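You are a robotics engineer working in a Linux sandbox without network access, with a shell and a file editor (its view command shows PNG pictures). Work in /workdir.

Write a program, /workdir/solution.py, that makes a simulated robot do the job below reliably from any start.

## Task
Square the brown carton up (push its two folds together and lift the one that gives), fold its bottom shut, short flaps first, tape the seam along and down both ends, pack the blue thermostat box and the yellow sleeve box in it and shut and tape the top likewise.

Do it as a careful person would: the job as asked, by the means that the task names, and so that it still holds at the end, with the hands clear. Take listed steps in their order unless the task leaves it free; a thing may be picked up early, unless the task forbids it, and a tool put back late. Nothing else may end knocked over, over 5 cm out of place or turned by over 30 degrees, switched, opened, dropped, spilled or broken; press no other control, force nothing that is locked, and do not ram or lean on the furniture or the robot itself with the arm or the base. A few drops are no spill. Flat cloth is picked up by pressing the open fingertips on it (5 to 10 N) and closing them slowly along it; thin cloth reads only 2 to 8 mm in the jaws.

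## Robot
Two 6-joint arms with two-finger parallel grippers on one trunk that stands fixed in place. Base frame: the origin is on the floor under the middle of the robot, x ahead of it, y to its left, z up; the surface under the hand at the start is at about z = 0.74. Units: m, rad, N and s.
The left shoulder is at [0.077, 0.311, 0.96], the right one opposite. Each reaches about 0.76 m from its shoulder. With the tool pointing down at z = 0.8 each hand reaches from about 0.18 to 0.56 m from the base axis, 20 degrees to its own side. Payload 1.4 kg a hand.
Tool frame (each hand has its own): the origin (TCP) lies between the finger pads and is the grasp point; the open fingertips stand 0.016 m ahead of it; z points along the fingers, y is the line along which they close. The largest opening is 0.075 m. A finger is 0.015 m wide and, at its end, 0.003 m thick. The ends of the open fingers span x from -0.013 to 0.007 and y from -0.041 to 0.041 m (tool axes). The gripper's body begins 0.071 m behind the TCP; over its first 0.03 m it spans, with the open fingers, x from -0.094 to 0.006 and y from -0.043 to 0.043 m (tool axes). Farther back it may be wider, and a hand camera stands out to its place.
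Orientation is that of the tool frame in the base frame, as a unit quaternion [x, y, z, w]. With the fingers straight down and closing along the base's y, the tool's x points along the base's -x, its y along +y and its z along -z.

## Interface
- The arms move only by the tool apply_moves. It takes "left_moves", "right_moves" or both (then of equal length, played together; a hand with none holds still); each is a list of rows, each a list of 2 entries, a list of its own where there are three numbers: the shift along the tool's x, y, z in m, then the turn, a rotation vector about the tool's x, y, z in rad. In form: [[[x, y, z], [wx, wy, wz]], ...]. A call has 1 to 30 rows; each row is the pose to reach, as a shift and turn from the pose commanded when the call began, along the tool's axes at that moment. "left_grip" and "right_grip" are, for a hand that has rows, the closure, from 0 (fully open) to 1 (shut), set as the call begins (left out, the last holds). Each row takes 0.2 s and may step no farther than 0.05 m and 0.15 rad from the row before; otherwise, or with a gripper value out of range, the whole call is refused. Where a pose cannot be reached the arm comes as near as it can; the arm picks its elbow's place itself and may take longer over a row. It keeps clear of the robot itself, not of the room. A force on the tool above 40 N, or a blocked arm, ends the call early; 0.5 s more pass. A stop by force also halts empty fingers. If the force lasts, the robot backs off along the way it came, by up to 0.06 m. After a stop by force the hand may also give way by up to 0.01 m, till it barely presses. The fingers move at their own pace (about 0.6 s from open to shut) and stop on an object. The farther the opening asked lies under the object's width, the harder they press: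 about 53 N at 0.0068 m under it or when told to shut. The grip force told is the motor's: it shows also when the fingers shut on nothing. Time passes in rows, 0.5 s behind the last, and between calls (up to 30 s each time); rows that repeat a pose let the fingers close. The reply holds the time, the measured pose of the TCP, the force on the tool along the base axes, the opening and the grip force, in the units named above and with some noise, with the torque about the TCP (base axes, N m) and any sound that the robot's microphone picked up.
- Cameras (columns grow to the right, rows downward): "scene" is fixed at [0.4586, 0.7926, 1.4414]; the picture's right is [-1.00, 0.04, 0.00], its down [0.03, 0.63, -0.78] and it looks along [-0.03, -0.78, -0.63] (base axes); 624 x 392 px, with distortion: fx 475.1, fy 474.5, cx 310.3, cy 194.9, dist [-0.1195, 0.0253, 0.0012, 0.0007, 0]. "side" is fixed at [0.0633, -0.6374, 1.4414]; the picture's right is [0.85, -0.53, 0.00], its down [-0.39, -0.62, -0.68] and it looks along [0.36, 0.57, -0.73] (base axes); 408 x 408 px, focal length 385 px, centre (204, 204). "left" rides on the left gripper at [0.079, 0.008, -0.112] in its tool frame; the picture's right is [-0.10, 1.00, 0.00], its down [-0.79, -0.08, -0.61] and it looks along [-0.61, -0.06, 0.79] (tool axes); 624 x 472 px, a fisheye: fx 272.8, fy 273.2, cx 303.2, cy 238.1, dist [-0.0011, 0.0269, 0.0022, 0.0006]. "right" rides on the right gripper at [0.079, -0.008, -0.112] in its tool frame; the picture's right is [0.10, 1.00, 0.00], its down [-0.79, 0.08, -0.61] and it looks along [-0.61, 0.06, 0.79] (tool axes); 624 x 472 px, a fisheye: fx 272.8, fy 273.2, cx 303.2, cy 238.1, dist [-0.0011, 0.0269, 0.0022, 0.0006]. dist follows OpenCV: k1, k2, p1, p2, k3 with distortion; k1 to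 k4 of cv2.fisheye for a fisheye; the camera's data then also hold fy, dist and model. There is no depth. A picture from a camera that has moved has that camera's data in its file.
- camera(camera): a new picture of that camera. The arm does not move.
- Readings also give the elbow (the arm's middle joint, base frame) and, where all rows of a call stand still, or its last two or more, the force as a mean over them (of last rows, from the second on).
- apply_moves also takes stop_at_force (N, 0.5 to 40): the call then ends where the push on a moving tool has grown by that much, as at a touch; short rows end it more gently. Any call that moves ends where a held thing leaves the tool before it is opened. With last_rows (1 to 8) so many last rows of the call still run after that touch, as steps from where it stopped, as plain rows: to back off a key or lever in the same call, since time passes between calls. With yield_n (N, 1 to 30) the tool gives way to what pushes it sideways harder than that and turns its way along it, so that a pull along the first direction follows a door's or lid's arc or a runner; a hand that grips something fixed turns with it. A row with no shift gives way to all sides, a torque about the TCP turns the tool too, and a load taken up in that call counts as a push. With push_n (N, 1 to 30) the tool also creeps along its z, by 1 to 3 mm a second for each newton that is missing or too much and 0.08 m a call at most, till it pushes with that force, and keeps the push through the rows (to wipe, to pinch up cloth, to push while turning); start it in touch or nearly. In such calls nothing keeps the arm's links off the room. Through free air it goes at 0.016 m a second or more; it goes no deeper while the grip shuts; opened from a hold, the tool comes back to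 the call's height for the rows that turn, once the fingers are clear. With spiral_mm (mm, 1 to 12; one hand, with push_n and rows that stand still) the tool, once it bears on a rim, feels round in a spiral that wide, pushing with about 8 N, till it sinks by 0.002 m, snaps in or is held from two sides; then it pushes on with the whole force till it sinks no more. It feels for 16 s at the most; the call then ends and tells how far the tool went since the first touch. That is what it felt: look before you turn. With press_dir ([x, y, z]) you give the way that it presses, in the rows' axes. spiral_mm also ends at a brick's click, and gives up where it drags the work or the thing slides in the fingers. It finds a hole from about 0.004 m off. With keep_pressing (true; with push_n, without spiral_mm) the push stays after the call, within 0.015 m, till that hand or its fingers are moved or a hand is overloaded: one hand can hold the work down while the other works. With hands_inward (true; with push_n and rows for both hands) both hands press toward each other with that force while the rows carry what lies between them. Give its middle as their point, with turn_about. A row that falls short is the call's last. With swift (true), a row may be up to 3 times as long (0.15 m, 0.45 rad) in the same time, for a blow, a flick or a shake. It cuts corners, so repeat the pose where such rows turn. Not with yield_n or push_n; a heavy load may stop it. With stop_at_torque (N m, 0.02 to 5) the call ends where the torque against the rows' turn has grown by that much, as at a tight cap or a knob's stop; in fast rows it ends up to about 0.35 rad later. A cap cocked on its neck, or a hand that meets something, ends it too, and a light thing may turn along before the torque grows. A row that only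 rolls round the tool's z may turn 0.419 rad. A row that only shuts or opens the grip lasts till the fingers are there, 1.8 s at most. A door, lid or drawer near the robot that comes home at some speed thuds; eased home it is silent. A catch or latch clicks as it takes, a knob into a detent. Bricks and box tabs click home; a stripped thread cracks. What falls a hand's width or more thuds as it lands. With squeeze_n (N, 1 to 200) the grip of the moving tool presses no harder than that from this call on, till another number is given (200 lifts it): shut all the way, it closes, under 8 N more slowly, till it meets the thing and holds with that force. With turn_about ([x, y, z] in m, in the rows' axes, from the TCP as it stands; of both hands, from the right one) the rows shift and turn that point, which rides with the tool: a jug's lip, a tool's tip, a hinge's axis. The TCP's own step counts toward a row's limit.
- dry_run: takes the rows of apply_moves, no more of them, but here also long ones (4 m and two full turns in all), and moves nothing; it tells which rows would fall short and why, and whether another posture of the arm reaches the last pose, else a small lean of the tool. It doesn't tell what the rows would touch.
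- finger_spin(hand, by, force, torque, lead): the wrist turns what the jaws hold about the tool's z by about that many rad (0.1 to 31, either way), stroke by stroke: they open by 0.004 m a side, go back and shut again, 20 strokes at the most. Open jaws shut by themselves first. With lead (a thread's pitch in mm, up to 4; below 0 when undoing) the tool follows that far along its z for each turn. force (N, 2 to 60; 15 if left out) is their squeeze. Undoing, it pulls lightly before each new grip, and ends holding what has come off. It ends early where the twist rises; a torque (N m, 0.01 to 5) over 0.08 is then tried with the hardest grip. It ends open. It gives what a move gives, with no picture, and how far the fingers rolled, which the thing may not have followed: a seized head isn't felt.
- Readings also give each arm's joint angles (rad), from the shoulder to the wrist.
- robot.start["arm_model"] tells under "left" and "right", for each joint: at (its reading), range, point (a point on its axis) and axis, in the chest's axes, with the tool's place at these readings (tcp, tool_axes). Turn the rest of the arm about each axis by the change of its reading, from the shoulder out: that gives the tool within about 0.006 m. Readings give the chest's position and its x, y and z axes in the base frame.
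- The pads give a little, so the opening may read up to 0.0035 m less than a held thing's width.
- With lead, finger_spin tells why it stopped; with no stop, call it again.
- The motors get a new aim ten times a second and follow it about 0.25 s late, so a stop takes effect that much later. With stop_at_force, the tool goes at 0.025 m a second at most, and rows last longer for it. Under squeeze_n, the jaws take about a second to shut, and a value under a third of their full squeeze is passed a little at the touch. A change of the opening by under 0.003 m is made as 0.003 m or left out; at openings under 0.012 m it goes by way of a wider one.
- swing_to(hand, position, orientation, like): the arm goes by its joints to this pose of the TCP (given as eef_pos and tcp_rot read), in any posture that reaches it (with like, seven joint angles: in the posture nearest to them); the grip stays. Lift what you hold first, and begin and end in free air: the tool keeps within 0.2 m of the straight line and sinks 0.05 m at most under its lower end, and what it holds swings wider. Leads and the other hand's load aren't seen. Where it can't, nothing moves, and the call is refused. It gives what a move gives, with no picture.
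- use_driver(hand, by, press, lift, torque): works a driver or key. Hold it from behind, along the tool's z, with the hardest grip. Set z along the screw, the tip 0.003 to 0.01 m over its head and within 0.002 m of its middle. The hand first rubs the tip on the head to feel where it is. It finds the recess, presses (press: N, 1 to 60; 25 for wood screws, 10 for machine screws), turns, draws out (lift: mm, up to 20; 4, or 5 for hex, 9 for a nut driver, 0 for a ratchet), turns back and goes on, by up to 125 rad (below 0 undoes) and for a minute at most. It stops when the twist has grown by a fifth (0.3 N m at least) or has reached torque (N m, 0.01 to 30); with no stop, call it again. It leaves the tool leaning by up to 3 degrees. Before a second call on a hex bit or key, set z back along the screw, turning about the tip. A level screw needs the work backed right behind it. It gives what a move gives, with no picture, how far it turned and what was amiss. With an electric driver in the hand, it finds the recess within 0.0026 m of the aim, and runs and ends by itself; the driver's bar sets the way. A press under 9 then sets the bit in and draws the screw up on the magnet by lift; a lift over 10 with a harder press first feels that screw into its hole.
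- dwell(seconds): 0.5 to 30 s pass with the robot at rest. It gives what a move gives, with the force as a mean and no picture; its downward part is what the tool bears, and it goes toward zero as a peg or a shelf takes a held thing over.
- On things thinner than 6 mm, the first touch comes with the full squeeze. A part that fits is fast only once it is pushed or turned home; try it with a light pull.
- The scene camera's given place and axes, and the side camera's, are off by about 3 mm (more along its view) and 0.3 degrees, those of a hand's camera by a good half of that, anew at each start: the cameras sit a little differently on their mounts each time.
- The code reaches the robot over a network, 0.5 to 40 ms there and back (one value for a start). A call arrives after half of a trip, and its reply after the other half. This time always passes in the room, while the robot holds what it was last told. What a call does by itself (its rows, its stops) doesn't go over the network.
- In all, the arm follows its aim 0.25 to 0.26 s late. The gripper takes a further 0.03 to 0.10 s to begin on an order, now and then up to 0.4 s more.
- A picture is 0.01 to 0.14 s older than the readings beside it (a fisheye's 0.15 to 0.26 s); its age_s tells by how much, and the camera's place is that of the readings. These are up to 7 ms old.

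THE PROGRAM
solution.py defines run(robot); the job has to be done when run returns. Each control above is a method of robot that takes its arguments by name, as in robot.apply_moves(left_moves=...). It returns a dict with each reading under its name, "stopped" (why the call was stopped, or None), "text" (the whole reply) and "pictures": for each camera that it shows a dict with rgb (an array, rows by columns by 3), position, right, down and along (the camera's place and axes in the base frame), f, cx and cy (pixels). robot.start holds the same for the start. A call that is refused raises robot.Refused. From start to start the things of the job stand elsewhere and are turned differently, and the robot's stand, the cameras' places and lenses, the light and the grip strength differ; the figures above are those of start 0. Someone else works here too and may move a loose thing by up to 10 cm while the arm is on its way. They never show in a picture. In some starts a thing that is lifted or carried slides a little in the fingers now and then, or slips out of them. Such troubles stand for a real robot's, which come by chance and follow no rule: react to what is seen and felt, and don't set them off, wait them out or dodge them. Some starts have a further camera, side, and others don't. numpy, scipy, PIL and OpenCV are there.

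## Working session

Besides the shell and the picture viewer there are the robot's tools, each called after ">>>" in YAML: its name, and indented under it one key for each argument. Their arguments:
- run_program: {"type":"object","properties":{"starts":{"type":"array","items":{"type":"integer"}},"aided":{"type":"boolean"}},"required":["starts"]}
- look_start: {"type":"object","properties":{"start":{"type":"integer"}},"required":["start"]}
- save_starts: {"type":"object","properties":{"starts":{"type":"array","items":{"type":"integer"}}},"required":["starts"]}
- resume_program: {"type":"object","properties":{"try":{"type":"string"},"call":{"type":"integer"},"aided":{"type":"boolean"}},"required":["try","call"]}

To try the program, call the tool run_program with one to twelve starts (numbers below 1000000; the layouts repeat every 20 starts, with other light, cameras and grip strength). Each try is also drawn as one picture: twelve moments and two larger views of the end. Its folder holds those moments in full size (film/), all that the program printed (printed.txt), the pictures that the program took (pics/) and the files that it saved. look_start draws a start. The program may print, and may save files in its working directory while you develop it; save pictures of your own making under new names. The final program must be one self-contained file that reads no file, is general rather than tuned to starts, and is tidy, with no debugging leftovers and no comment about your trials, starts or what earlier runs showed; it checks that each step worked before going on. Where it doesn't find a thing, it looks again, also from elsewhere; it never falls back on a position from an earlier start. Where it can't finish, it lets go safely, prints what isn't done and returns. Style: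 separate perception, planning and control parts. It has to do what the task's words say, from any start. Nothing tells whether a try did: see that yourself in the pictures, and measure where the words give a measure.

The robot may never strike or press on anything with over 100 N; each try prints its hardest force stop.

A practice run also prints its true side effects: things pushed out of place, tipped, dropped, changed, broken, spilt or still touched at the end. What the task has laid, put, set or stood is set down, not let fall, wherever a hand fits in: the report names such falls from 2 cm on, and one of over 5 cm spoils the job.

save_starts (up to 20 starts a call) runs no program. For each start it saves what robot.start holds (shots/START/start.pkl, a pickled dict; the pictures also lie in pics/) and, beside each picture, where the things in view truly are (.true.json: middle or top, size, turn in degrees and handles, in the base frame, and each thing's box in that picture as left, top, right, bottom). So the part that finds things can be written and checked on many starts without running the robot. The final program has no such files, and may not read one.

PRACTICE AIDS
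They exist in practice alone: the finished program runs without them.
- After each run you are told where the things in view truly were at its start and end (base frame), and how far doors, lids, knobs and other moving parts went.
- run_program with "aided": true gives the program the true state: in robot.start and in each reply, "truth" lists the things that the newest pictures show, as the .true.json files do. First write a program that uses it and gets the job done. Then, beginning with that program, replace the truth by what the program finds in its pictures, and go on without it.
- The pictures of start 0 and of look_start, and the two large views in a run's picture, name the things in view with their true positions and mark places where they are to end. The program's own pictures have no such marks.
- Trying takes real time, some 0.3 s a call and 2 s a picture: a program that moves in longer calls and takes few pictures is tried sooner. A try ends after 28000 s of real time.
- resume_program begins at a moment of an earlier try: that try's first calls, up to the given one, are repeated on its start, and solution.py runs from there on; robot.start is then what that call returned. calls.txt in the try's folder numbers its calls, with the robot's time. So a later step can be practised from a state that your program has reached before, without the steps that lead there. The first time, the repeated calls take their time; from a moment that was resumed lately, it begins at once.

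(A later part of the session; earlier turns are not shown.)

```bash
cd /workdir && cat src/f_cell.py src/g_steps.py
```

```text
PLACE = {"x": 0.02, "y": 0.02, "yaw": 8}
RESTS = {hand: Pose([0.27, 0.47 * SIDE[hand], 1.0], rz(35 * SIDE[hand]) @ DOWN) for hand in HANDS}


class Cell:
    """The robot and what it knows of the table: moves that keep clear, looks that keep track."""

    def __init__(self, robot):
        self.body = Body(robot)
        self.eyes = Eyes(robot, self.body)
        self.things = {}
        self.held = {hand: None for hand in HANDS}
        self.engaged = set()
        self.packed, self.gun_home = [], None
        self.unknown = [Block(Pose([0.55, -0.2, TABLE]), [0.8, 1.4, 0.12])]

    # Moving

    def obstacles(self, *ignored):
        return [block for name, thing in self.things.items() if name not in ignored
                for block in thing.solids()]

    def room(self, hand, ignored=(), opening=None, held=None, alone=False):
        body, held = self.body, held or self.held[hand]
        spheres = [hand_spheres(body.opening[hand] if opening is None else opening)]
        if held:
            spheres += [block.spheres() for block in held.but(origin=Pose()).solids()]
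        other = None if alone else (self.room(OTHER[hand], alone=True), body.q[OTHER[hand]])
        return Room(body.arms[hand], np.vstack(spheres), self.unknown + self.obstacles(*ignored), other)

    def rooms(self, *ignored, opening=0.0):
        """For planning: each arm's room without the other arm."""
        return {hand: self.room(hand, ignored, opening, alone=True) for hand in HANDS}

    def barred(self, hand, q):
        """Whether the other arm is in the way of these joint angles."""
        room = self.room(hand)
        return room.gap_to(q, *room.other) < WANTED_GAP

    def travel(self, hand, goal, grip=None):
        """Takes a hand to a pose, or to joint angles, by a clear way."""
        body = self.body
        q = body.arms[hand].joints(goal) if isinstance(goal, Pose) else goal
        if self.barred(hand, q):
            self.rest(OTHER[hand])
        room = self.room(hand, opening=None if grip is None else OPEN * (1 - grip))
        body.follow(hand, find_route(room, body.q[hand], q), grip)

    def rest(self, *hands):
        for hand in hands:
            if hand not in self.engaged and self.body.pose(hand).apart(RESTS[hand])[0] > 0.02:
                q = self.body.arms[hand].joints(RESTS[hand])
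                self.body.follow(hand, find_route(self.room(hand), self.body.q[hand], q))

    def view(self, hand, target, towards=None, **limits):
        """A picture of a point from the hand's camera, from near a place or else from close by."""
        mount = self.eyes.mounts[hand]
        q, places = viewpoints(self.room(hand), mount, np.array(target), **limits)
        cost = 0.03 * np.linalg.norm(q - self.body.q[hand], axis=1)
        if towards is not None:
            cost += np.linalg.norm(places - towards, axis=1)
        self.travel(hand, q[np.argmin(cost)])
        return self.eyes.take(hand)

    # Looking

    def screen(self, pictures, name):
        """Tells the pictures what may hide the named thing."""
        blocks = self.obstacles(name)
        for hand, held in self.held.items():
            if held:
                blocks += held.but(origin=self.body.pose(hand)).solids()
        for picture in pictures:
            picture.screens = [block.grown(0.006) for block in blocks]

    def measure(self, guesses, doubts, pictures, distance=0.14, turn=40):
        """Fits the best of some guesses at a thing, from where they are or else from wherever they
        are found near there. Returns nothing unless the pictures show it well."""
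        self.screen(pictures, guesses[0].name)
        fits = []
        for searched, guess in product((False, True), guesses):
            if not fits or fits[-1].quality < 0.8:
                start = search(guess, pictures, distance, turn)[0] if searched else guess
                fits.append(Fit(start, doubts, pictures))
        fit = max(fits, key=lambda f: f.match.sum() * f.quality)
        log_fit(fit) #dev
        vague = max(fit.errors["x"], fit.errors["y"], 0.002 * fit.errors["yaw"]) > 0.004
        return None if vague or fit.quality < 0.55 else fit.thing

    def look(self, name, doubts=PLACE, hands=HANDS, others=()):
        """Brings a thing up to date, which may also have become one of the others. If need be,
        the hands go where they see it better."""
        guesses = [self.things[name], *others]
        found = self.measure(guesses, doubts, self.eyes.take("scene", *hands))
        self.things[name] = found or self.seek(guesses, doubts, hands)
        return self.things[name]

    def seek(self, guesses, doubts, hands=HANDS, distance=0.14, turn=40):
        """Looks for a thing from several sides until it is found."""
        middle = np.mean([block.pose.p for block in guesses[0].blocks()], axis=0)
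        free = [hand for hand in HANDS if not self.held[hand] and hand not in self.engaged]
        pictures = []
        for round_, azimuth in enumerate((100, 160, 60)):
            for hand in [hand for hand in hands if hand in free] or free:
                place = middle + 0.3 * heading(SIDE[hand] * azimuth, -50)
                pictures += self.view(hand, middle, place, far=0.5)
            found = self.measure(guesses, doubts, pictures + self.eyes.take(*self.eyes.fixed),
                                 distance * (1 + round_), min(turn * (1 + round_ / 2), 180))
            if found:
                return found
        raise Trouble(f"the {guesses[0].name} is not to be seen")

    def approach(self, name, doubts, stances, grip, hands=None):
        """Takes the hands to the poses that stances(thing) gives, and looks at the thing from
        there, over again until it is where it was expected."""
        for _ in range(4):
            expected = self.things[name]
            goals = stances(expected)
            for hand in sorted(goals, key=lambda h: self.barred(h, self.body.arms[h].joints(goals[h]))):
                self.travel(hand, goals[hand], grip)
            thing = self.look(name, doubts, hands or tuple(goals))
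            there = all(self.body.pose(hand).apart(goal)[0] < 0.02 for hand, goal in goals.items())
            if there and thing.moved_from(expected) < 0.02:
                return thing
        raise Trouble(f"the {name} does not stay in its place")


# ---------------------------------------------------------------------------------------------
# The job: getting ready
# ---------------------------------------------------------------------------------------------

BOXES = {"yellow sleeve box": "yellow", "blue thermostat box": "blue"}
FLAT = Carton(lying=True, wall=2.0)


def survey(cell):
    """Finds the carton and the leaflet from the fixed cameras, with the arms aside if need be."""
    for attempt in range(3):
        pictures = cell.eyes.take(*cell.eyes.fixed, *HANDS[:2 * attempt])
        carton, scores = search(FLAT, pictures, turn=60)
        if scores.max() > 0.7:
            break
        if attempt == 0:
            cell.rest(*HANDS)
        else:
            cell.travel("right", Pose([0.3, -0.3, 1.05], ry(-25) @ DOWN))
    else:
        raise Trouble("the carton is not to be seen")
    cell.things["carton"] = carton
    find_leaflet(cell, pictures)


def find_leaflet(cell, pictures):
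    cell.screen(pictures, "leaflet")
    leaflet, scores = search(Leaflet(), pictures, turn=45)
    if scores.max() > 0.55:
        cell.things["leaflet"] = leaflet
        log("leaflet", leaflet.x, leaflet.y, leaflet.yaw, scores) #dev


def calibrate(cell):
    """Learns how each arm truly stands, by looking at the flat carton in several postures."""
    body, eyes, doubts = cell.body, cell.eyes, PLACE
    for hand in ("right", "left"):
        cell.rest(OTHER[hand])
        pictures = eyes.take(*eyes.fixed)
        carton = cell.measure([cell.things["carton"]], PLACE, pictures)
        if hand == "right" or (carton and carton.moved_from(cell.things["carton"]) > 0.015):
            cell.things["carton"], doubts = carton or cell.things["carton"], PLACE
        carton = cell.things["carton"]
        postures, _ = viewpoints(cell.room(hand), eyes.mounts[hand], carton.pose.p,
                                 far=0.45 if hand == "left" else 0.36, steepness=32)
        for q in spread_out(postures, body.q[hand], 5):
            cell.travel(hand, q)
            pictures += eyes.take(hand)
            pictures[-1].doubt = (0.0012, 0.2)
        pictures += eyes.take("scene")
        cell.screen(pictures, "carton")
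        fit = Calibration(hand, carton, doubts, pictures)
        log_fit(fit); log("cal", hand, fit.arm.offsets / DEG, (fit.arm.base - IDEAL[hand].base) * 1e3, fit.arm.mount_error * [1e3, 1e3, 1e3, 1, 1, 1]) #dev
        if fit.quality < 0.7 or (fit.match < 0.4 * fit.seen - 5).any():
            raise Trouble("the pictures of the carton do not agree")
        body.arms[hand], cell.things["carton"] = fit.arm, fit.thing
        doubts = {"x": 0.0005, "y": 0.0005, "yaw": 0.15}


def find_things(cell):
    """Finds the boxes and the tape gun. The calibrated cameras look where the fixed ones point."""
    cell.rest("right")
    pictures = cell.view("left", [0.46, 0.05, TABLE], [0.33, 0.15, 1.1], near=0.33, far=0.45)
    pictures += cell.view("right", [0.44, -0.6, TABLE], [0.33, -0.55, 1.05], near=0.3, far=0.42)
    pictures += cell.eyes.take(*cell.eyes.fixed)
    find_leaflet(cell, pictures)
    wanted = [(Box(name=name, colour=colour), 90) for name, colour in BOXES.items()]
    for thing, turn in wanted + [(Gun(), 180)]:
        cell.screen(pictures, thing.name)
        thing = search(thing, pictures, turn=turn)[0]
        hand = "left" if thing.y > -0.2 else "right"
        cell.things[thing.name] = (cell.measure([thing], PLACE, pictures)
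                                   or cell.seek([thing], PLACE, (hand,), 0.4, turn))
    cell.unknown = []


# Boxes

BOX_SQUEEZE = 12
IN_HAND = {"x": 0.012, "y": 0.002, "z": 0.008, "yaw": 2, "pitch": 10}
SLOTS = [(0.335, 0.205, 0), (0.5, 0.205, 0)]
HANDOVERS = list(product((0.42, 0.36), (0.0, -0.04), (0, 30, 60)))


def box_grasps(tilts=(0, -15, 15, -30, 30, -45), shifts=(0, -0.025, 0.025), leans=(0, -15, 15)):
    """Grasps across a box's width, the plainest first, as (turn, tilt, shift, lean)."""
    grasps = product((0, 180), tilts, shifts, leans)
    return sorted(grasps, key=lambda g: abs(g[1]) + 800 * abs(g[2]) + 5 * abs(g[3]))


def box_grasp(turn, tilt, shift, lean):
    """The tool's pose in the box's frame."""
    return Pose(R=rz(turn)) @ Pose([shift, 0, 0.027], rx(lean) @ ry(tilt) @ DOWN)


def pick_box(cell, hand, name, plan):
    """Grasps and lifts a box. plan(box) gives the grasp, which is returned."""
    body, chosen = cell.body, []

    def stances(box):
        chosen.append(plan(box))
        return {hand: (box.base @ box_grasp(*chosen[-1])).backed(0.03).raised(0.04)}

    box, grasp = cell.approach(name, PLACE, stances, grip=0), chosen[-1]
    pose = box.base @ box_grasp(*grasp)
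    body.move(step=0.02, rest=2, **{hand: [pose.backed(0.03).raised(0.01), pose]})
    body.grip([hand], 1, BOX_SQUEEZE, rows=7)
    if abs(body.opening[hand] - BOX_SIZE[1]) > 0.008:
        body.grip([hand], 0)
        body.move(**{hand: [pose.raised(0.08)]})
        raise Trouble(f"the {name} is not between the fingers")
    cell.held[hand] = cell.things.pop(name).but(origin=Pose()).at(box_grasp(*grasp[:3], 0).inv())
    body.carried[hand] = [(2.0, cell.held[hand].base.p)]
    body.move(step=0.015, rest=2, **{hand: [pose.raised(0.07)]})
    return grasp


def feel_and_look(cell, hand, doubts):
    """Checks that the hand still holds its thing, and measures how it sits in the fingers."""
    held, (picture,) = cell.held[hand], cell.eyes.take(hand)
    if cell.body.opening[hand] < 0.012:
        raise Trouble(f"the {held.name} has slipped out of the fingers")
    tool = cell.body.arms[hand].tool(picture.joints)
    picture.doubt = (0.001, 0.15)
    fit = Fit(held.but(origin=tool), doubts, [picture], (40, 24, 12, 6, 4))
    log_fit(fit) #dev
    if fit.quality > 0.5:
        cell.held[hand] = fit.thing.but(origin=Pose())
    return cell.held[hand]


def let_go(cell, hand, closure=0.0):
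    """Opens the hand; its thing is then taken to stand where it is."""
    body, held = cell.body, cell.held[hand]
    thing = held.but(origin=Thing.origin).at(body.pose(hand) @ held.base)
    cell.things[held.name] = thing.but(z=0.0, pitch=0.0, roll=0.0)
    cell.held[hand], body.carried[hand] = None, []
    body.grip([hand], closure)


def put_box(cell, hand, place):
    """Sets the box in the hand down with its base at a pose."""
    body = cell.body
    cell.travel(hand, place.raised(0.06) @ cell.held[hand].base.inv())
    pose = place.raised(0.001) @ feel_and_look(cell, hand, IN_HAND).base.inv()
    body.move(step=0.015, rest=2, **{hand: [pose.raised(0.03), pose]})
    let_go(cell, hand)
    body.move(rest=2, **{hand: [pose.backed(0.03).raised(0.01), pose.backed(0.03).raised(0.05)]})


def plan_box_move(cell, hand, box, spots):
    """A grasp and a place, at one of the spots (x, y, yaw), with which this hand can move it."""
    rooms = cell.rooms(box.name, opening=OPEN)
    spots = sorted(spots, key=lambda spot: abs(spot[0] - box.x) > 0.09)
    places = [on_table(x, y, yaw + turn) for x, y, yaw in spots for turn in (0, 180)]
    others = cell.obstacles(box.name)
    clear = [place for place in places if not any(
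        block.distance(box.at(place).solids()[0].spheres()[:, :3]).min() < 0.03 for block in others)]

    def rate(place, grasp):
        pose = place @ box_grasp(*grasp)
        return ease(rooms, {hand: [pose, pose.backed(0.03).raised(0.05)]})

    def best_place(grasp):
        ratings = [min(rate(place, grasp[:3] + (0,)), 0.015) for place in clear]
        return max(ratings, default=-1), ratings

    def rate_grasp(grasp):
        rating = rate(box.base, grasp)
        return min(rating, best_place(grasp)[0]) if rating > 0 else rating

    grasp = choose(box_grasps(), rate_grasp, f"move the {box.name}", 0.015, 0.004)
    return grasp, clear[np.argmax(best_place(grasp)[1])]


def move_box(cell, hand, name, spots):
    plans = []

    def plan(box):
        plans.append(plan_box_move(cell, hand, box, spots))
        return plans[-1][0]

    pick_box(cell, hand, name, plan)
    put_box(cell, hand, plans[-1][1])
    cell.look(name, hands=(hand,))


def can_move_box(cell, hand, name, spots):
    try:
        return bool(plan_box_move(cell, hand, cell.things[name], spots))
    except Trouble:
        return False


def in_slot(box):
    return abs(wrap(box.yaw, 180)) < 12 and any(np.hypot(box.x - x, box.y - y) < 0.02
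                                                for x, y, _ in SLOTS)


def clear_the_table(cell):
    """Lines the boxes up on the left, out of the way. The right hand passes on a far one."""
    for _ in range(6):
        waiting = sorted((name for name in BOXES if not in_slot(cell.things[name])),
                         key=lambda name: -cell.things[name].y)
        if not waiting:
            return
        ready = [name for name in waiting if can_move_box(cell, "left", name, SLOTS)]
        if ready:
            move_box(cell, "left", ready[0], SLOTS)
        else:
            move_box(cell, "right", waiting[-1], HANDOVERS)
            cell.rest("right")
    raise Trouble("the boxes do not stay where they are put")
```

```bash
cd /workdir && cat src/h_carton.py
```

```text
# ---------------------------------------------------------------------------------------------
# The job: the carton
# ---------------------------------------------------------------------------------------------

def tip_at(point, R):
    """The tool's pose with its fingertips at a point."""
    return Pose(point - R @ FINGERTIP, R)


def pressing(point, R, force):
    return Press(tip_at(point, R), force, point)


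def drawn_back(cell, carton, gap=0.015):
    """The carton, as much nearer to the robot as it needs to be to keep off the leaflet."""
    if "leaflet" not in cell.things:
        return carton
    corners = cell.things["leaflet"].board.inv() @ carton.hull().corners()
    return carton.but(x=carton.x - max(0, (corners[:, 0].max() + gap) / cos(28)))


def slide_into_place(cell):
    """Drags the flat carton, with a fingertip of each hand, to where it can be worked on."""
    body = cell.body
    goal = max((drawn_back(cell, FLAT.but(x=0.42, y=-0.145, yaw=yaw)) for yaw in (-15, -8, 0)),
               key=lambda carton: carton.x - 0.001 * carton.yaw)

    def stages(carton, hand, style, force=0):
        azimuth, dip, x = style
        spot = [x, 0.13 * SIDE[hand], 0.009]
        R = frame(heading(azimuth, dip), -X)
        return [pressing(carton.base.toward(goal.base, share) @ spot, R, -force * Z)
                for share in np.linspace(0, 1, 5)]

    def styles(carton):
        rooms = cell.rooms("carton")
        left = choose(product((-60, -80), (60, 50, 40), (0, -0.03, 0.03, 0.07)),
                      lambda style: ease(rooms, {"left": stages(carton, "left", style)}),
                      "slide the carton", 0.025)
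        right = choose(product((30, 90, 140), (75, 60), (0, 0.03, 0.06)),
                       lambda style: ease(rooms, {"left": stages(carton, "left", left),
                                                  "right": stages(carton, "right", style)}),
                       "slide the carton", 0.022)
        return {"left": left, "right": right}

    def ways(carton, force):
        return {hand: stages(carton, hand, style, force) for hand, style in styles(carton).items()}

    for _ in range(3):
        if cell.things["carton"].moved_from(goal) < 0.02:
            return
        carton = cell.approach("carton", PLACE, lambda c: {
            hand: way[0].raised(0.05) for hand, way in ways(c, 0).items()}, grip=1)
        light, firm = ways(carton, 0), ways(carton, 7)
        body.move(step=0.012, rest=2, **{hand: [light[hand][0], firm[hand][0]] for hand in HANDS})
        body.move(step=0.012, rest=2, **firm)
        body.move(rest=3, **{hand: [light[hand][-1].raised(0.06)] for hand in HANDS})
        cell.things["carton"] = goal
        cell.look("carton")
    if cell.things["carton"].moved_from(goal) > 0.04:
        raise Trouble("the flat carton does not slide")


OPENED = {**PLACE, "wall": 12}


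class Folds:
    """The poses in which the edges of the fingertips bear right on the lying carton's two folds.
    Only there does a squeeze open it. 'lag' is how much higher each hand feels the table."""

    def __init__(self, carton):
        self.front = carton.base @ Pose(Y * (WIDTH * cos(carton.wall) + LENGTH) / 2)
        self.lag = dict.fromkeys(HANDS, 0.0)

    def edge(self, hand, spot, force):
        R = self.front.R @ frame(heading(-80, 37) if hand == "left" else heading(85, 45), -X)
        tip = self.front.raised(self.lag[hand]) @ spot - 0.003 * R[:, 1] * np.sign(R[2, 1])
        return pressing(tip, R, self.front.R @ force)

    @staticmethod
    def chord(wall):
        return np.array([0, -LENGTH - WIDTH * cos(wall), CARD + WIDTH * sin(wall)])

    def left(self, push=0.0, out=0.0, down=0.0):
        return self.edge("left", [0, out, 0.0048], [0, -push, -down])

    def right(self, wall, push=0.0, out=0.0):
        chord = self.chord(wall)
        return self.edge("right", chord - out * Y, -push * unit(chord))

    def squeezing(self, walls, push):
        return {"left": [self.left(0.8 * push, down=3)], "right": [self.right(w, push) for w in walls]}

    def outside(self, wall, pose):
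        """How far a pose of the right hand is outside the fold of a carton that is open so far."""
        return (pose.p - self.right(wall).p) @ self.front.R @ unit(self.chord(wall))


def set_tips_to_folds(cell):
    """Feels for the table beside the folds, and closes in on them."""
    body = cell.body
    doubts = PLACE if cell.things["carton"].wall < 5 else OPENED
    carton = cell.approach("carton", doubts, lambda c: {
        "left": Folds(c).left(out=0.025).raised(0.04),
        "right": Folds(c).right(c.wall, out=0.025).raised(0.035)}, grip=1)
    folds, wall = Folds(carton), carton.wall
    touches = {"left": folds.left(out=0.018, down=2),
               "right": folds.edge("right", folds.chord(wall) * Y + [0, -0.018, 0.0042], -2 * Z)}
    body.move(step=0.012, rest=3, **{hand: [p, p.raised(-0.005)] for hand, p in touches.items()})
    folds.lag = {hand: body.pose(hand).p[2] - pose.p[2] for hand, pose in touches.items()}
    log('lag', folds.lag) #dev
    body.move(step=0.005, rest=2, left=[folds.left(0, 0.01, 1), folds.left(0, 0.002, 2)],
              right=[folds.right(wall, out=0.018), folds.right(wall, out=0.008)])
    body.move(step=0.005, rest=2, **folds.squeezing([wall], 6))
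    return carton, folds


def square_up(cell):
    """Pushes the two folds together and lifts the right one. The walls are bent well past square,
    since they spring back."""
    body = cell.body
    flat, folds = set_tips_to_folds(cell)
    half, rest = max(flat.wall, 40), flat.wall
    body.move(step=0.008, rest=2, **folds.squeezing(np.linspace(flat.wall, half, 6), 8))
    for push in (12, 16, 20, 24):
        if folds.outside(half, body.pose("right")) > 0.008:
            body.move(step=0.004, rest=3, **folds.squeezing([half], push))
    tell('half'); log(folds.outside(half, body.pose("right"))) #dev
    opened = cell.measure([flat.sheared(half, "near")], OPENED, cell.eyes.take("scene", *HANDS), 0.01, 5)
    if opened and opened.wall > 25:
        body.move(step=0.015, **folds.squeezing(np.linspace(half, 112, 12), 3))
        body.move(step=0.005, rest=3, **folds.squeezing([116, 120, 125], 3))
        tell('far') #dev
        half, rest = 120, 62.0
    body.move(step=0.02, **folds.squeezing(np.linspace(half, rest - 2, 12), 1))
    body.move(rest=2, left=[folds.left(out=0.05).raised(0.02), folds.left(out=0.1).raised(0.08)],
              right=[folds.right(rest, out=0.04), folds.right(rest, out=0.06).raised(0.05)])
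    cell.things["carton"] = flat.sheared(max(rest, 10.0), "near")
    if cell.look("carton", OPENED).wall < 45:
        raise Trouble("the carton has not opened")


def tipping(carton, goal, grasp):
    """The right hand's poses, on the upper flap, that stand the lying carton up as the goal."""
    first_bend, skew, along, side = grasp
    below = FLAP if carton.under < 45 else CARD / 2
    edge = np.array([-WIDTH * sin(carton.wall) / 2 - CARD, 0, -HEIGHT / 2 - below])
    hinge = carton.pose.inv() @ carton.hinge("far")
    hand = Pose([0, along, 0.06], rx(skew) @ frame(-Z, side * Y))
    poses = []
    for angle, bend in ((0, first_bend), (20, first_bend - 17), (45, 0), (60, 0), (75, -3), (90, -5)):
        share = min(angle / 60, 1)
        R = rz(carton.yaw + share * (goal.yaw - carton.yaw)) @ ry(angle - 90)
        foot = (1 - share) * (carton.pose @ edge) + share * (goal.pose @ edge)
        poses.append(Pose(foot - R @ edge, R) @ hinge @ Pose(R=ry(bend)) @ hand)
    return poses


def stand_up(cell, places):
    """Takes the lying carton by its upper flap and stands it on its far end, so that it will be at
    one of the places (x, y, yaw) once it is square. The hand holds on."""
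    body, plans = cell.body, []

    def ways(carton, place, grasp):
        goal = carton.but(lying=False, wall=90.0, x=place[0], y=place[1], yaw=place[2])
        goal = goal.sheared(carton.wall, "far")
        poses = tipping(carton, goal, grasp)
        low = poses[0].raised(0.012 - 0.06 * sin(grasp[0]))
        return goal, [low.shifted(-0.04 * carton.base.R[:, 0]), low] + poses

    def rate(carton, place, grasp):
        way = ways(carton, place, grasp)[1]
        return min(ease(cell.rooms("carton", opening=OPEN), {"right": way[:3]}),
                   ease(cell.rooms("carton"), {"right": way[3:]}))

    def stances(carton):
        options = product(places, product((32, 45, 55), (30, 15, 0, 45), (0.035, 0), (-1, 1)))
        plans.append(choose(options, lambda o: rate(carton, *o), "stand the carton up", 0.022))
        log("tip plan", plans[-1]) #dev
        return {"right": ways(carton, *plans[-1])[1][0]}

    doubts = OPENED if cell.things["carton"].under < 45 else PLACE
    goal, way = ways(cell.approach("carton", doubts, stances, grip=0), *plans[-1])
    body.move(step=0.01, right=way[:3])
    if not pinch_card(cell, "right"):
        raise Trouble("the upper flap is not between the fingers")
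    body.move(step=0.012, turn=2.5, right=way[3:], rest=3)
    body.relax("right")
    cell.things["carton"] = goal


def pinch_card(cell, hand):
    """Shuts a hand on a flap. Returns whether it has it."""
    cell.body.grip([hand], 1, rows=6)
    cell.engaged.add(hand)
    return 0.0012 < cell.body.opening[hand] < 0.012


def release_card(cell, hand):
    """Opens a hand on a flap and draws it off along its fingers."""
    body = cell.body
    pose = body.pose(hand)
    body.move(grip=0.6, rest=3, **{hand: [pose]})
    body.move(step=0.012, rest=2, **{hand: [pose.backed(0.06)]})
    cell.engaged.discard(hand)


STANDING = {**PLACE, "wall": 10, "sway": 3, "near": 8, "left": 8, "far": 8, "right": 8}


def true_up(cell):
    """While the right hand holds the far flap, the left fingertip pushes the near wall along until
    the carton stays square."""
    body = cell.body

    def push(carton, wall, style, out=0.0):
        point = carton.sheared(wall, "far").walls()["left"][1] @ [0.005 + out, 0.05, 0.03]
        return tip_at(point, carton.base.R @ frame(heading(*style), -X))

    def way(carton, goal, style):
        return [push(carton, carton.wall, style, 0.035)] + [
            push(carton, wall, style) for wall in np.linspace(carton.wall, goal, 6)]

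    def style(carton):
        held = [body.pose("right")] * 7
        return choose(product((-80, -65, -50), (35, 25, 45)), lambda s: ease(
            cell.rooms("carton"), {"left": way(carton, 115, s), "right": held}), "square the carton")

    carton = cell.approach("carton", STANDING, lambda c: {"left": way(c, 90, style(c))[0]}, 1, HANDS)
    chosen, goal = style(carton), 96.0
    for _ in range(5):
        if carton.wall > 87:
            return
        poses = way(carton, goal, chosen)
        body.move(step=0.01, left=poses, rest=3)
        tell(f'pushed {goal:.0f}') #dev
        body.move(step=0.012, left=[push(carton, wall, chosen) for wall in np.linspace(goal, 75, 3)]
                  + [push(carton, 75, chosen, 0.03)], rest=2)
        cell.things["carton"] = carton.sheared(max(carton.wall, 80), "far")
        carton = cell.look("carton", STANDING)
        goal = min(goal + 4 + 1.5 * (90 - carton.wall), 133)
    if carton.wall < 78:
        raise Trouble("the carton does not stay square")


def stand_bottom_up(cell):
    stand_up(cell, [(0.345, -0.08, 9), (0.345, -0.1, 6)])
    tell('stood') #dev
    true_up(cell)
    release_card(cell, "right")
    tell('free') #dev


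def turn_over(cell):
    """Takes the carton, which stands on its top flaps, between two fingertips. They hold its end
    walls near one side, so that it swings round as it is lifted, and lay it down."""
    body = cell.body
    lying = drawn_back(cell, Carton(lying=True, under=90.0, x=0.42, y=-0.06))
    first = Carton(x=lying.x - 0.03, y=lying.y)

    def squeeze(hand, middle, yaw, pitch, force=0.0, out=0.0):
        outward = rz(yaw) @ Y * SIDE[hand]
        R = rz(yaw) @ ry(-pitch) @ frame([0, -SIDE[hand], -1], -X)
        return pressing(middle + outward * (LENGTH / 2 + 0.004 + out), R, -force * outward)

    def middle(carton):
        return carton.pose @ [-0.045, 0, -0.009]

    def drag(carton, hand, pitch):
        near = [squeeze(hand, middle(carton), carton.yaw, pitch, 0, out) for out in (0.035, 0.005)]
        return near + [squeeze(hand, middle(carton) + share * (middle(first) - middle(carton)),
                               (1 - share) * carton.yaw, pitch + share * (35 - pitch), 7)
                       for share in np.linspace(0, 1, 5)]

    def pitch(carton, hand):
        return choose((35, 20, 5, 50), lambda p: ease(cell.rooms("carton"), {hand: drag(carton, hand, p)}),
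                      "turn the carton over")

    carton = cell.approach("carton", SHUT, lambda c: {
        hand: drag(c, hand, pitch(c, hand))[0] for hand in HANDS}, grip=1)
    ways = {hand: drag(carton, hand, pitch(carton, hand)) for hand in HANDS}
    body.move(step=0.006, rest=2, **{hand: way[:3] for hand, way in ways.items()})
    body.move(step=0.012, turn=3, **{hand: way[3:] for hand, way in ways.items()})
    tell('dragged') #dev
    laid = lying.pose @ [0.045, 0, 0.009]
    top = np.array([laid[0], laid[1], TABLE + 0.182])
    swing = (((middle(first) + top) / 2, 25), (top, 10), (laid, 0))
    body.move(step=0.008, rest=2, **{hand: [squeeze(hand, at, 0, p, 8) for at, p in swing[:2]] for hand in HANDS}); tell('top') #dev
    body.move(step=0.008, rest=2, **{hand: [squeeze(hand, at, 0, p, 8) for at, p in swing[2:]] for hand in HANDS})
    body.move(step=0.015, rest=2, **{hand: [squeeze(hand, laid, 0, 0, 0, 0.04),
                                            squeeze(hand, laid + 0.08 * Z, 0, 15, 0, 0.08)]
                                     for hand in HANDS})
    cell.things["carton"] = lying
    if not cell.look("carton", PLACE, others=[carton.at(first.base)]).lying:
        raise Trouble("the carton has not swung round")


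def stand_upright(cell):
    stand_up(cell, [(0.35, -0.04, 15), (0.35, -0.05, 12)])
    release_card(cell, "right")
    cell.look("carton", UPRIGHT, ("right",))


SHUT = {**PLACE, "sway": 3}
UPRIGHT = {**PLACE, "near": 8, "left": 8, "far": 8, "right": 8}


def free_measures(carton):
    """What may have changed about a standing carton."""
    return STANDING if carton.under < 45 else UPRIGHT
```

```bash
cd /workdir && cat src/i_flaps.py src/j_tape.py src/y_run.py
```

```text
# Flaps

LONG_FLAP = {"left": "near", "right": "far"}
CREASED = 44.0
TRACK = 0.015
BAR_DIP = 54
BAR_TIP, BAR_HEEL = np.array([-0.004, 0, 0.016]), np.array([-0.09, 0, -0.052])


def creasing_ways(carton, pitch):
    """Both hands' poses that bend the short flaps in and let them up again. The fingers' sloping
    sides meet the flaps' edges and so press the carton down, which keeps it from shearing."""
    def on_flap(hand, bend):
        lean = np.interp(bend, (0, 30, 95), (-5, 5, 25))
        out = np.interp(bend, (0, 25), (0.009, 0.005))
        flap = carton.flap(hand, bend)
        R = carton.rim.R @ ry(-pitch) @ rx(-SIDE[hand] * lean) @ DOWN
        return pressing(flap @ [out, 0, 0.06], R, -flap.R[:, 0] * 3 * max(bend, 0) / 90)

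    bends = (-22, -5, 10, 25, 40, 55, 70, 85, 98, 70, 45, 25)
    return {hand: [on_flap(hand, bend) for bend in bends] for hand in HANDS}


def short_flap_ways(carton, style):
    """Both fingertips' poses that fold the short flaps; then the right fingers' sloping edge slides
    on until it lies across both, and the left tip leaves."""
    azimuth, pitch = style
    rim = carton.rim
    tools = {"left": rim.R @ ry(-pitch) @ rx(-32) @ DOWN,
             "right": rim.R @ frame(heading(azimuth, BAR_DIP), Z)}

    def on_flap(hand, bend, radius):
        flap = carton.flap(hand, bend)
        point = flap @ [0.006, 0, radius] + rim.R[:, 0] * TRACK
        return pressing(point, tools[hand], -flap.R[:, 0] * 3.5 * max(bend, 0) / 90)

    def across(y, height, force):
        pose = Pose(rim @ [TRACK, y, height] - tools["right"] @ BAR_TIP, tools["right"])
        return Press(pose, -force * Z, pose @ ((BAR_TIP + BAR_HEEL) / 2))

    right = [on_flap("right", bend, 0.06) for bend in np.linspace(carton.right - 25, 88, 9)]
    left = [on_flap("left", bend, np.interp(bend, (50, 88), (0.06, 0.035)))
            for bend in np.linspace(carton.left - 25, 88, 9)]
    right += [across(-0.04, 0.005, 2), across(0.042, 0.005, 2)] + [across(0.042, -0.002, 6)] * 2
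    right += [across(0.052, -0.002, 6)]
    left += [on_flap("left", 103, 0.029)] * 3
    left += [on_flap("left", 60, 0.03).raised(0.01), on_flap("left", 0, 0.05).shifted(0.04 * rim.R[:, 1])]
    return {"left": left, "right": right}


def flap_grip(carton, hand, bend, pitch, lead=0, back=0.0):
    """The pose in which a hand holds its long flap by the end. With a lead, the hand is rolled
    ahead of the flap."""
    R = ry(-lead) @ frame([0, cos(pitch), -sin(pitch)], -SIDE[hand] * Z)
    return (carton.flap(LONG_FLAP[hand], bend) @ Pose([0, -0.092, 0.054], R)).backed(back)


def long_flap_way(carton, hand, style):
    """Poses that take a long flap, crease it and bring it back to about where it will rest."""
    pitch, lead = style
    bend = getattr(carton, LONG_FLAP[hand])
    way = [flap_grip(carton, hand, bend, pitch, max(lead - bend, 0), back) for back in (0.05, 0)]
    return way + [flap_grip(carton, hand, max(b, bend), pitch) for b in (25, 38, 52, 66, 82, 62, CREASED)]


def long_flap_style(cell, carton, hand):
    shut, wide = cell.rooms("carton"), cell.rooms("carton", opening=OPEN)

    def rate(style):
        way = long_flap_way(carton, hand, style)
        return min(ease(wide, {hand: way[:2]}), ease(shut, {hand: way[2:]}))

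    pitches = (20, 10, 30, 0) if hand == "left" else (30, 35, 25, 40, 20, 45)
    return choose(product(pitches, (0, 15, 22)), rate, f"fold the {LONG_FLAP[hand]} flap", 0.018)


def short_flap_style(cell, carton):
    rooms = cell.rooms("carton")
    return choose(product((90, 96), (12, 0)), lambda style: ease(rooms, short_flap_ways(carton, style)),
                  "fold the short flaps", 0.015)


def crease_short_flaps(cell):
    """Gives the short flaps a first bend. Once they lean inward, they keep the carton square."""
    def ways(carton):
        return creasing_ways(carton, choose((18, 25, 32), lambda pitch: ease(
            cell.rooms("carton"), creasing_ways(carton, pitch)), "crease the short flaps"))

    carton = cell.approach("carton", STANDING, lambda c: {
        hand: way[0] for hand, way in ways(c).items()}, grip=1)
    cell.body.move(step=0.009, rest=2, **ways(carton))
    cell.things["carton"] = carton.but(wall=90.0, left=48.0, right=48.0)
    carton = cell.look("carton", STANDING, others=[carton])
    if min(carton.left, carton.right) < 25:
        raise Trouble("the short flaps have not been creased")


def fold_short_flaps(cell):
    """Folds the short flaps and leaves the right hand lying across them."""
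    body = cell.body

    def plan(carton):
        return short_flap_ways(carton, short_flap_style(cell, carton))

    carton = cell.approach("carton", free_measures(cell.things["carton"]), lambda c: {
        hand: way[0] for hand, way in plan(c).items()}, grip=1)
    ways = plan(carton)
    body.move(step=0.009, rest=2, **ways)
    tell('bar') #dev
    cell.things["carton"] = carton.but(left=90.0, right=90.0)
    cell.engaged.add("right")


def take_long_flap(cell, hand):
    """Grips the hand's long flap. Returns the poses that crease it, and the hand's pitch."""
    doubts = {**free_measures(cell.things["carton"]), "left": 0.1, "right": 0.1}
    carton = cell.approach("carton", doubts, lambda c: {
        hand: long_flap_way(c, hand, long_flap_style(cell, c, hand))[0]}, grip=0)
    style = long_flap_style(cell, carton, hand)
    way = long_flap_way(carton, hand, style)
    cell.body.move(step=0.01, **{hand: way[:2]})
    if not pinch_card(cell, hand):
        raise Trouble(f"the {LONG_FLAP[hand]} flap is not between the fingers")
    return way[2:], style[0]


def crease_long_flap(cell, hand, way):
    cell.body.move(step=0.01, turn=5, rest=4, **{hand: way[:-2]})
    tell('down') #dev
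    cell.body.move(step=0.01, turn=5, **{hand: way[-2:]})
    cell.things["carton"] = cell.things["carton"].but(**{LONG_FLAP[hand]: CREASED})


def carry(cell, place, pitch):
    """Slides the carton to a place by its near flap, which the left hand holds."""
    carton = cell.things["carton"]
    goal = carton.at(place)
    start, end = (flap_grip(c, "left", CREASED, pitch) for c in (carton, goal))
    cell.body.move(step=0.012, turn=3, rest=3, left=[start.raised(0.004), end.raised(0.004), end])
    cell.things["carton"] = goal


def fold_flaps(cell):
    """Folds the short flaps, creases the long ones over them, and brings the carton to where its
    seam can be taped."""
    body = cell.body
    fold_short_flaps(cell)
    way, pitch = take_long_flap(cell, "left")
    body.move(step=0.01, turn=5, left=way[:2], rest=2)
    bar = body.pose("right")
    body.move(step=0.015, right=[bar.raised(0.02), bar.backed(0.12).raised(0.02)])
    cell.engaged.discard("right")
    crease_long_flap(cell, "left", way[2:])
    crease_long_flap(cell, "right", take_long_flap(cell, "right")[0])
    release_card(cell, "right")
    tell('far up') #dev
    cell.rest("right")
    carry(cell, taping_place(cell, pitch), pitch)
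    release_card(cell, "left")
    tell('carried') #dev


# ---------------------------------------------------------------------------------------------
# The job: tape
# ---------------------------------------------------------------------------------------------

GUN_WEIGHT, GUN_CENTRE = 5.0, np.array([0.018, 0, 0.029])
GUN_IN_HAND = {"x": 0.008, "y": 0.002, "z": 0.005, "yaw": 2, "pitch": 8, "roll": 2}
# The gun is moved with the camera toward its handle's end, and used with the camera toward its nose.
MOVING_GRASP = Pose([-0.064, HANDLE[1], 0.026], frame(heading(0, 62), -X))
WORKING_GRASP = Pose([-0.064, HANDLE[1], 0.024], frame(heading(0, 76), X))


def grasp_ease(cell, base, grasp):
    pose = base @ grasp
    return ease(cell.rooms("tape gun", opening=OPEN), {"right": [pose, pose.backed(0.07)]})


def grip_gun(cell, grasp):
    body = cell.body
    gun = cell.approach("tape gun", PLACE, lambda g: {"right": (g.base @ grasp).backed(0.07)}, 0)
    cell.gun_home = cell.gun_home or gun.base
    pose = gun.base @ grasp
    body.move(step=0.015, rest=2, right=[pose.backed(0.03), pose])
    body.grip(["right"], 1, rows=6)
    if abs(body.opening["right"] - 0.021) > 0.006:
        raise Trouble("the tape gun's handle is not between the fingers")
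    held = cell.held["right"] = cell.things.pop("tape gun").but(origin=Pose()).at(grasp.inv())
    body.carried["right"] = [(GUN_WEIGHT, held.base @ GUN_CENTRE)]
    return gun.base


def set_gun_down(cell, place):
    """Lowers the gun from just above a place, and lets go."""
    body = cell.body
    held = feel_and_look(cell, "right", GUN_IN_HAND)
    pose = place @ held.base.inv()
    body.move(step=0.006, rest=2, right=[pose.raised(0.012), pose])
    body.carried["right"] = []
    body.move(step=0.006, right=[pose])
    let_go(cell, "right")
    body.move(step=0.02, rest=2, right=[pose.backed(0.07)])
    return cell.look("tape gun", hands=("right",))


def move_gun(cell, place):
    start = grip_gun(cell, MOVING_GRASP)
    way = [start.toward(place, share).raised(0.014) @ MOVING_GRASP for share in np.linspace(0, 1, 4)]
    cell.body.move(step=0.012, turn=4, rest=2, right=way)
    return set_gun_down(cell, place)


def lay_gun_ready(cell):
    """Turns the gun on the table until the hand can take it the way that it is used."""
    for _ in range(3):
        gun = cell.look("tape gun", hands=("right",))
        if grasp_ease(cell, gun.base, WORKING_GRASP) > 0.01:
            return
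        spots = sorted(product(np.arange(0.36, 0.5, 0.03), np.arange(-0.64, -0.5, 0.03), (35, 45, 55)),
                       key=lambda s: np.hypot(s[0] - gun.x, s[1] - gun.y) + 0.001 * s[2])
        spot = choose(spots, lambda s: min(grasp_ease(cell, on_table(*s), grasp)
                                           for grasp in (MOVING_GRASP, WORKING_GRASP)), "turn the tape gun")
        move_gun(cell, on_table(*spot))
    raise Trouble("the tape gun does not lie so that it can be used")


def put_gun_back(cell):
    for _ in range(3):
        if cell.gun_home is None:
            return
        distance, angle = cell.things["tape gun"].base.apart(cell.gun_home)
        if distance < 0.015 and angle < 10:
            return
        move_gun(cell, cell.gun_home)
    raise Trouble("the tape gun is not back in its place")


# The roller's path, as (along the seam, above the rim, lean of the gun, push along, push down).
END, TOP, DEPTH = LENGTH / 2 + CARD + 0.012, CARD / 2 + 0.012, 0.06
WAITING = (-END - 0.04, 0.02, 10, 0, 0)
ONTO_FIRST_END = [(-END - 0.025, -DEPTH, 10, 0, 0), (-END, -DEPTH, 10, 0, 0), (-END, -DEPTH, 10, 5, 0)]
UP_FIRST_END = [(-END, -0.005, 10, 5, 0)]
FIRST_HALF = [(-END, 0.01, 10, 3, 0), (-0.113, 0.024, 10, 2, 0), (-0.097, 0.024, 10, 0, 0),
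              (-0.092, TOP, 10, 1, 4), (-0.04, TOP, 0, 1, 4), (0, TOP, -5, 1, 4)]
SECOND_HALF = [(0.04, TOP, 15, 0, 4), (0.095, TOP, 52, 0, 4), (0.105, TOP, 52, 0, 3),
               (0.117, TOP, 52, 0, 0), (END + 0.005, 0.006, 52, 0, 0), (END + 0.003, -0.005, 52, 0, 0),
               (END, -0.008, 52, -4, 0), (END, -DEPTH, 52, -4, 0)]
CUTTING = [(END, -DEPTH, 33, -4, 0)]
LEAVING = [(END + 0.02, -0.04, 33, 0, 0), (END + 0.02, 0.04, 20, 0, 0), (0.05, 0.05, 10, 0, 0),
           (-END - 0.04, 0.05, 10, 0, 0)]
NOSE_DOWN = np.array([[0, 0, -1.0], [0, -1, 0], [-1, 0, 0]])


def roller_way(carton, held, path):
    """The right hand's poses that take the roller of the gun it holds along a path."""
    rim, way = carton.rim, []
    for y, z, lean, along, down in path:
        R, roller = rim.R @ rx(-lean) @ NOSE_DOWN, rim @ [0, y, z]
        pose = Pose(roller - R @ ROLLER, R) @ held.base.inv()
        way.append(Press(pose, rim.R @ [0, along, -down], roller))
    return way


def holding(carton, height, force=0.0):
    """The left fingers' sloping edge across the seam, ahead of the roller."""
    R, point = carton.rim.R @ frame(heading(-160, 56), Z), carton.rim @ [0, 0.06, height]
    return Press(Pose(point - R @ (BAR_TIP + BAR_HEEL) / 2, R), -force * Z, point)


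def keeping(carton, height, force=0.0):
    """The left fingertip on the far flap, beside the roller's path."""
    R = carton.rim.R @ frame(heading(-168, 58), Z) @ rz(-29)
    return pressing(carton.rim @ [0.056, 0.072, height], R, -force * Z)


def taping_ease(cell, carton):
    held = Gun(origin=Pose()).at(WORKING_GRASP.inv())
    rooms = {"left": cell.room("left", ["carton"], 0.0, alone=True),
             "right": cell.room("right", ["carton"], 0.022, held, alone=True)}
    first = roller_way(carton, held, [WAITING, ONTO_FIRST_END[0], FIRST_HALF[-2]])
    last = roller_way(carton, held, [*SECOND_HALF[:2], SECOND_HALF[4], SECOND_HALF[-1], *CUTTING])
    left = [holding(carton, 0.075)] + [holding(carton, 0)] * 2 + [keeping(carton, 0)] * len(last)
    return ease(rooms, {"left": left, "right": first + last})


def taping_place(cell, pitch):
    carton = cell.things["carton"].but(near=CREASED, far=CREASED)
    rooms = cell.rooms("carton")

    def rate(spot):
        there = carton.at(on_table(*spot))
        if drawn_back(cell, there).x < there.x:
            return -1
        leaving = [flap_grip(there, "left", CREASED, pitch, back=back) for back in (0, 0.06)]
        return min(taping_ease(cell, there), ease(rooms, {"left": leaving}))

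    spots = product(np.arange(0.4, 0.33, -0.015), np.arange(-0.18, -0.03, 0.02), range(30, 51, 4))
    return on_table(*choose(spots, rate, "tape the carton", 0.03))


def hold_flaps_shut(cell):
    body = cell.body
    doubts = {**free_measures(cell.things["carton"]), "left": 0.1, "right": 0.1}
    cell.view("right", cell.things["carton"].rim.p, cell.things["carton"].rim @ [-0.03, -0.27, 0.13])
    carton = cell.approach("carton", doubts, lambda c: {"left": holding(c, 0.085)}, 1, HANDS)
    way = [holding(carton, *stage) for stage in ((0.065, 0), (0.05, 2), (0.035, 6), (0.02, 10), (0.002, 14))]
    body.move(step=0.008, rest=3, left=way)
    cell.engaged.add("left")
    cell.things["carton"] = carton.but(near=90.0, far=90.0)
    return cell.look("carton", {**doubts, "near": 4, "far": 4})


def lay_tape(cell, carton):
    """Rolls the tape up one end, along the seam and down the other end, and cuts it there."""
    body = cell.body
    cell.travel("right", roller_way(carton, cell.held["right"], [WAITING])[0])
    held = feel_and_look(cell, "right", GUN_IN_HAND)

    def roll(path, step=0.005, rest=0):
        body.heard = ""
        body.move(step=step, turn=3, rest=rest, right=roller_way(carton, held, path))
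        tell_gun(carton, path[-1]) #dev
        return body.heard

    roll([WAITING] + ONTO_FIRST_END[:1], 0.015)
    roll(ONTO_FIRST_END[1:], rest=3)
    if "rip" not in roll(UP_FIRST_END):
        raise Trouble("the tape does not catch on the carton")
    roll(FIRST_HALF, 0.006)
    body.move(step=0.012, rest=2, left=[holding(carton, 0.002), holding(carton, 0.025), keeping(carton, 0.025),
                                        keeping(carton, 0.003), keeping(carton, 0.003, 10)])
    roll(SECOND_HALF[:2]) #dev
    roll(SECOND_HALF[2:])
    if "snap" not in roll(CUTTING, rest=3):
        raise Trouble("the tape has not been cut")
    body.move(step=0.015, right=roller_way(carton, held, LEAVING[:1]))
    body.move(step=0.015, left=[keeping(carton, 0.003), keeping(carton, 0.05).shifted(0.02 * carton.rim.R[:, 0])])
    cell.engaged.discard("left")
    body.move(step=0.02, right=roller_way(carton, held, LEAVING[1:]))


def tape_seam(cell):
    lay_gun_ready(cell)
    carton = hold_flaps_shut(cell)
    place = grip_gun(cell, WORKING_GRASP)
    cell.body.move(step=0.015, right=[place.raised(0.06) @ WORKING_GRASP])
    lay_tape(cell, carton)
    cell.travel("right", place.raised(0.05) @ cell.held["right"].base.inv())
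    set_gun_down(cell, place)


# ---------------------------------------------------------------------------------------------
# The job: packing
# ---------------------------------------------------------------------------------------------

def pack_box(cell, name):
    """Sets a box down in the middle of the carton, on the one before. The hand is as long as the
    carton, so it goes in upright and along the seam."""
    body, floor = cell.body, 2 * CARD + len(cell.packed) * BOX_SIZE[2]

    def plan(box):
        rooms = cell.rooms(name, opening=OPEN)
        return choose(box_grasps((0,), (0,), (0,)), lambda g: ease(rooms, {
            "left": [box.base @ box_grasp(*g)]}), f"take the {name}")

    def inside(carton, height, tilt=0):
        return carton.base @ Pose([0, -0.008, height], rz(-90) @ ry(-tilt) @ DOWN)

    pick_box(cell, "left", name, plan)
    carton = cell.approach("carton", UPRIGHT, lambda c: {"left": inside(c, 0.245, 15)}, None, HANDS)
    held = feel_and_look(cell, "left", IN_HAND)
    lowest = held.blocks()[0].corners()[:, 2].max()
    way = [inside(carton, 0.245, 15), inside(carton, 0.15), inside(carton, floor + lowest + 0.001)]
    body.move(step=0.012, rest=3, left=way)
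    tell('in') #dev
    let_go(cell, "left", 0.12)
    body.move(step=0.015, rest=2, left=way[1::-1])
    tell('out', 'left'); log(_D['truth'][name]) #dev
    cell.things.pop(name)
    cell.packed.append(name)


def pack(cell):
    middle = cell.things["carton"].rim.p
    cell.view("right", middle, middle + [0, -0.3, 0.22])
    for name in BOXES:
        if name not in cell.packed:
            pack_box(cell, name)


def clear_hands(cell):
    cell.rest(*HANDS)


STEPS = [survey, calibrate, find_things, clear_the_table, slide_into_place, square_up,
         stand_bottom_up, crease_short_flaps, fold_flaps, tape_seam, turn_over, stand_upright, pack, fold_flaps,
         tape_seam, put_gun_back, clear_hands]


def run(robot):
    cell = Cell(robot)
    for step in STEPS:
        step(cell)
```

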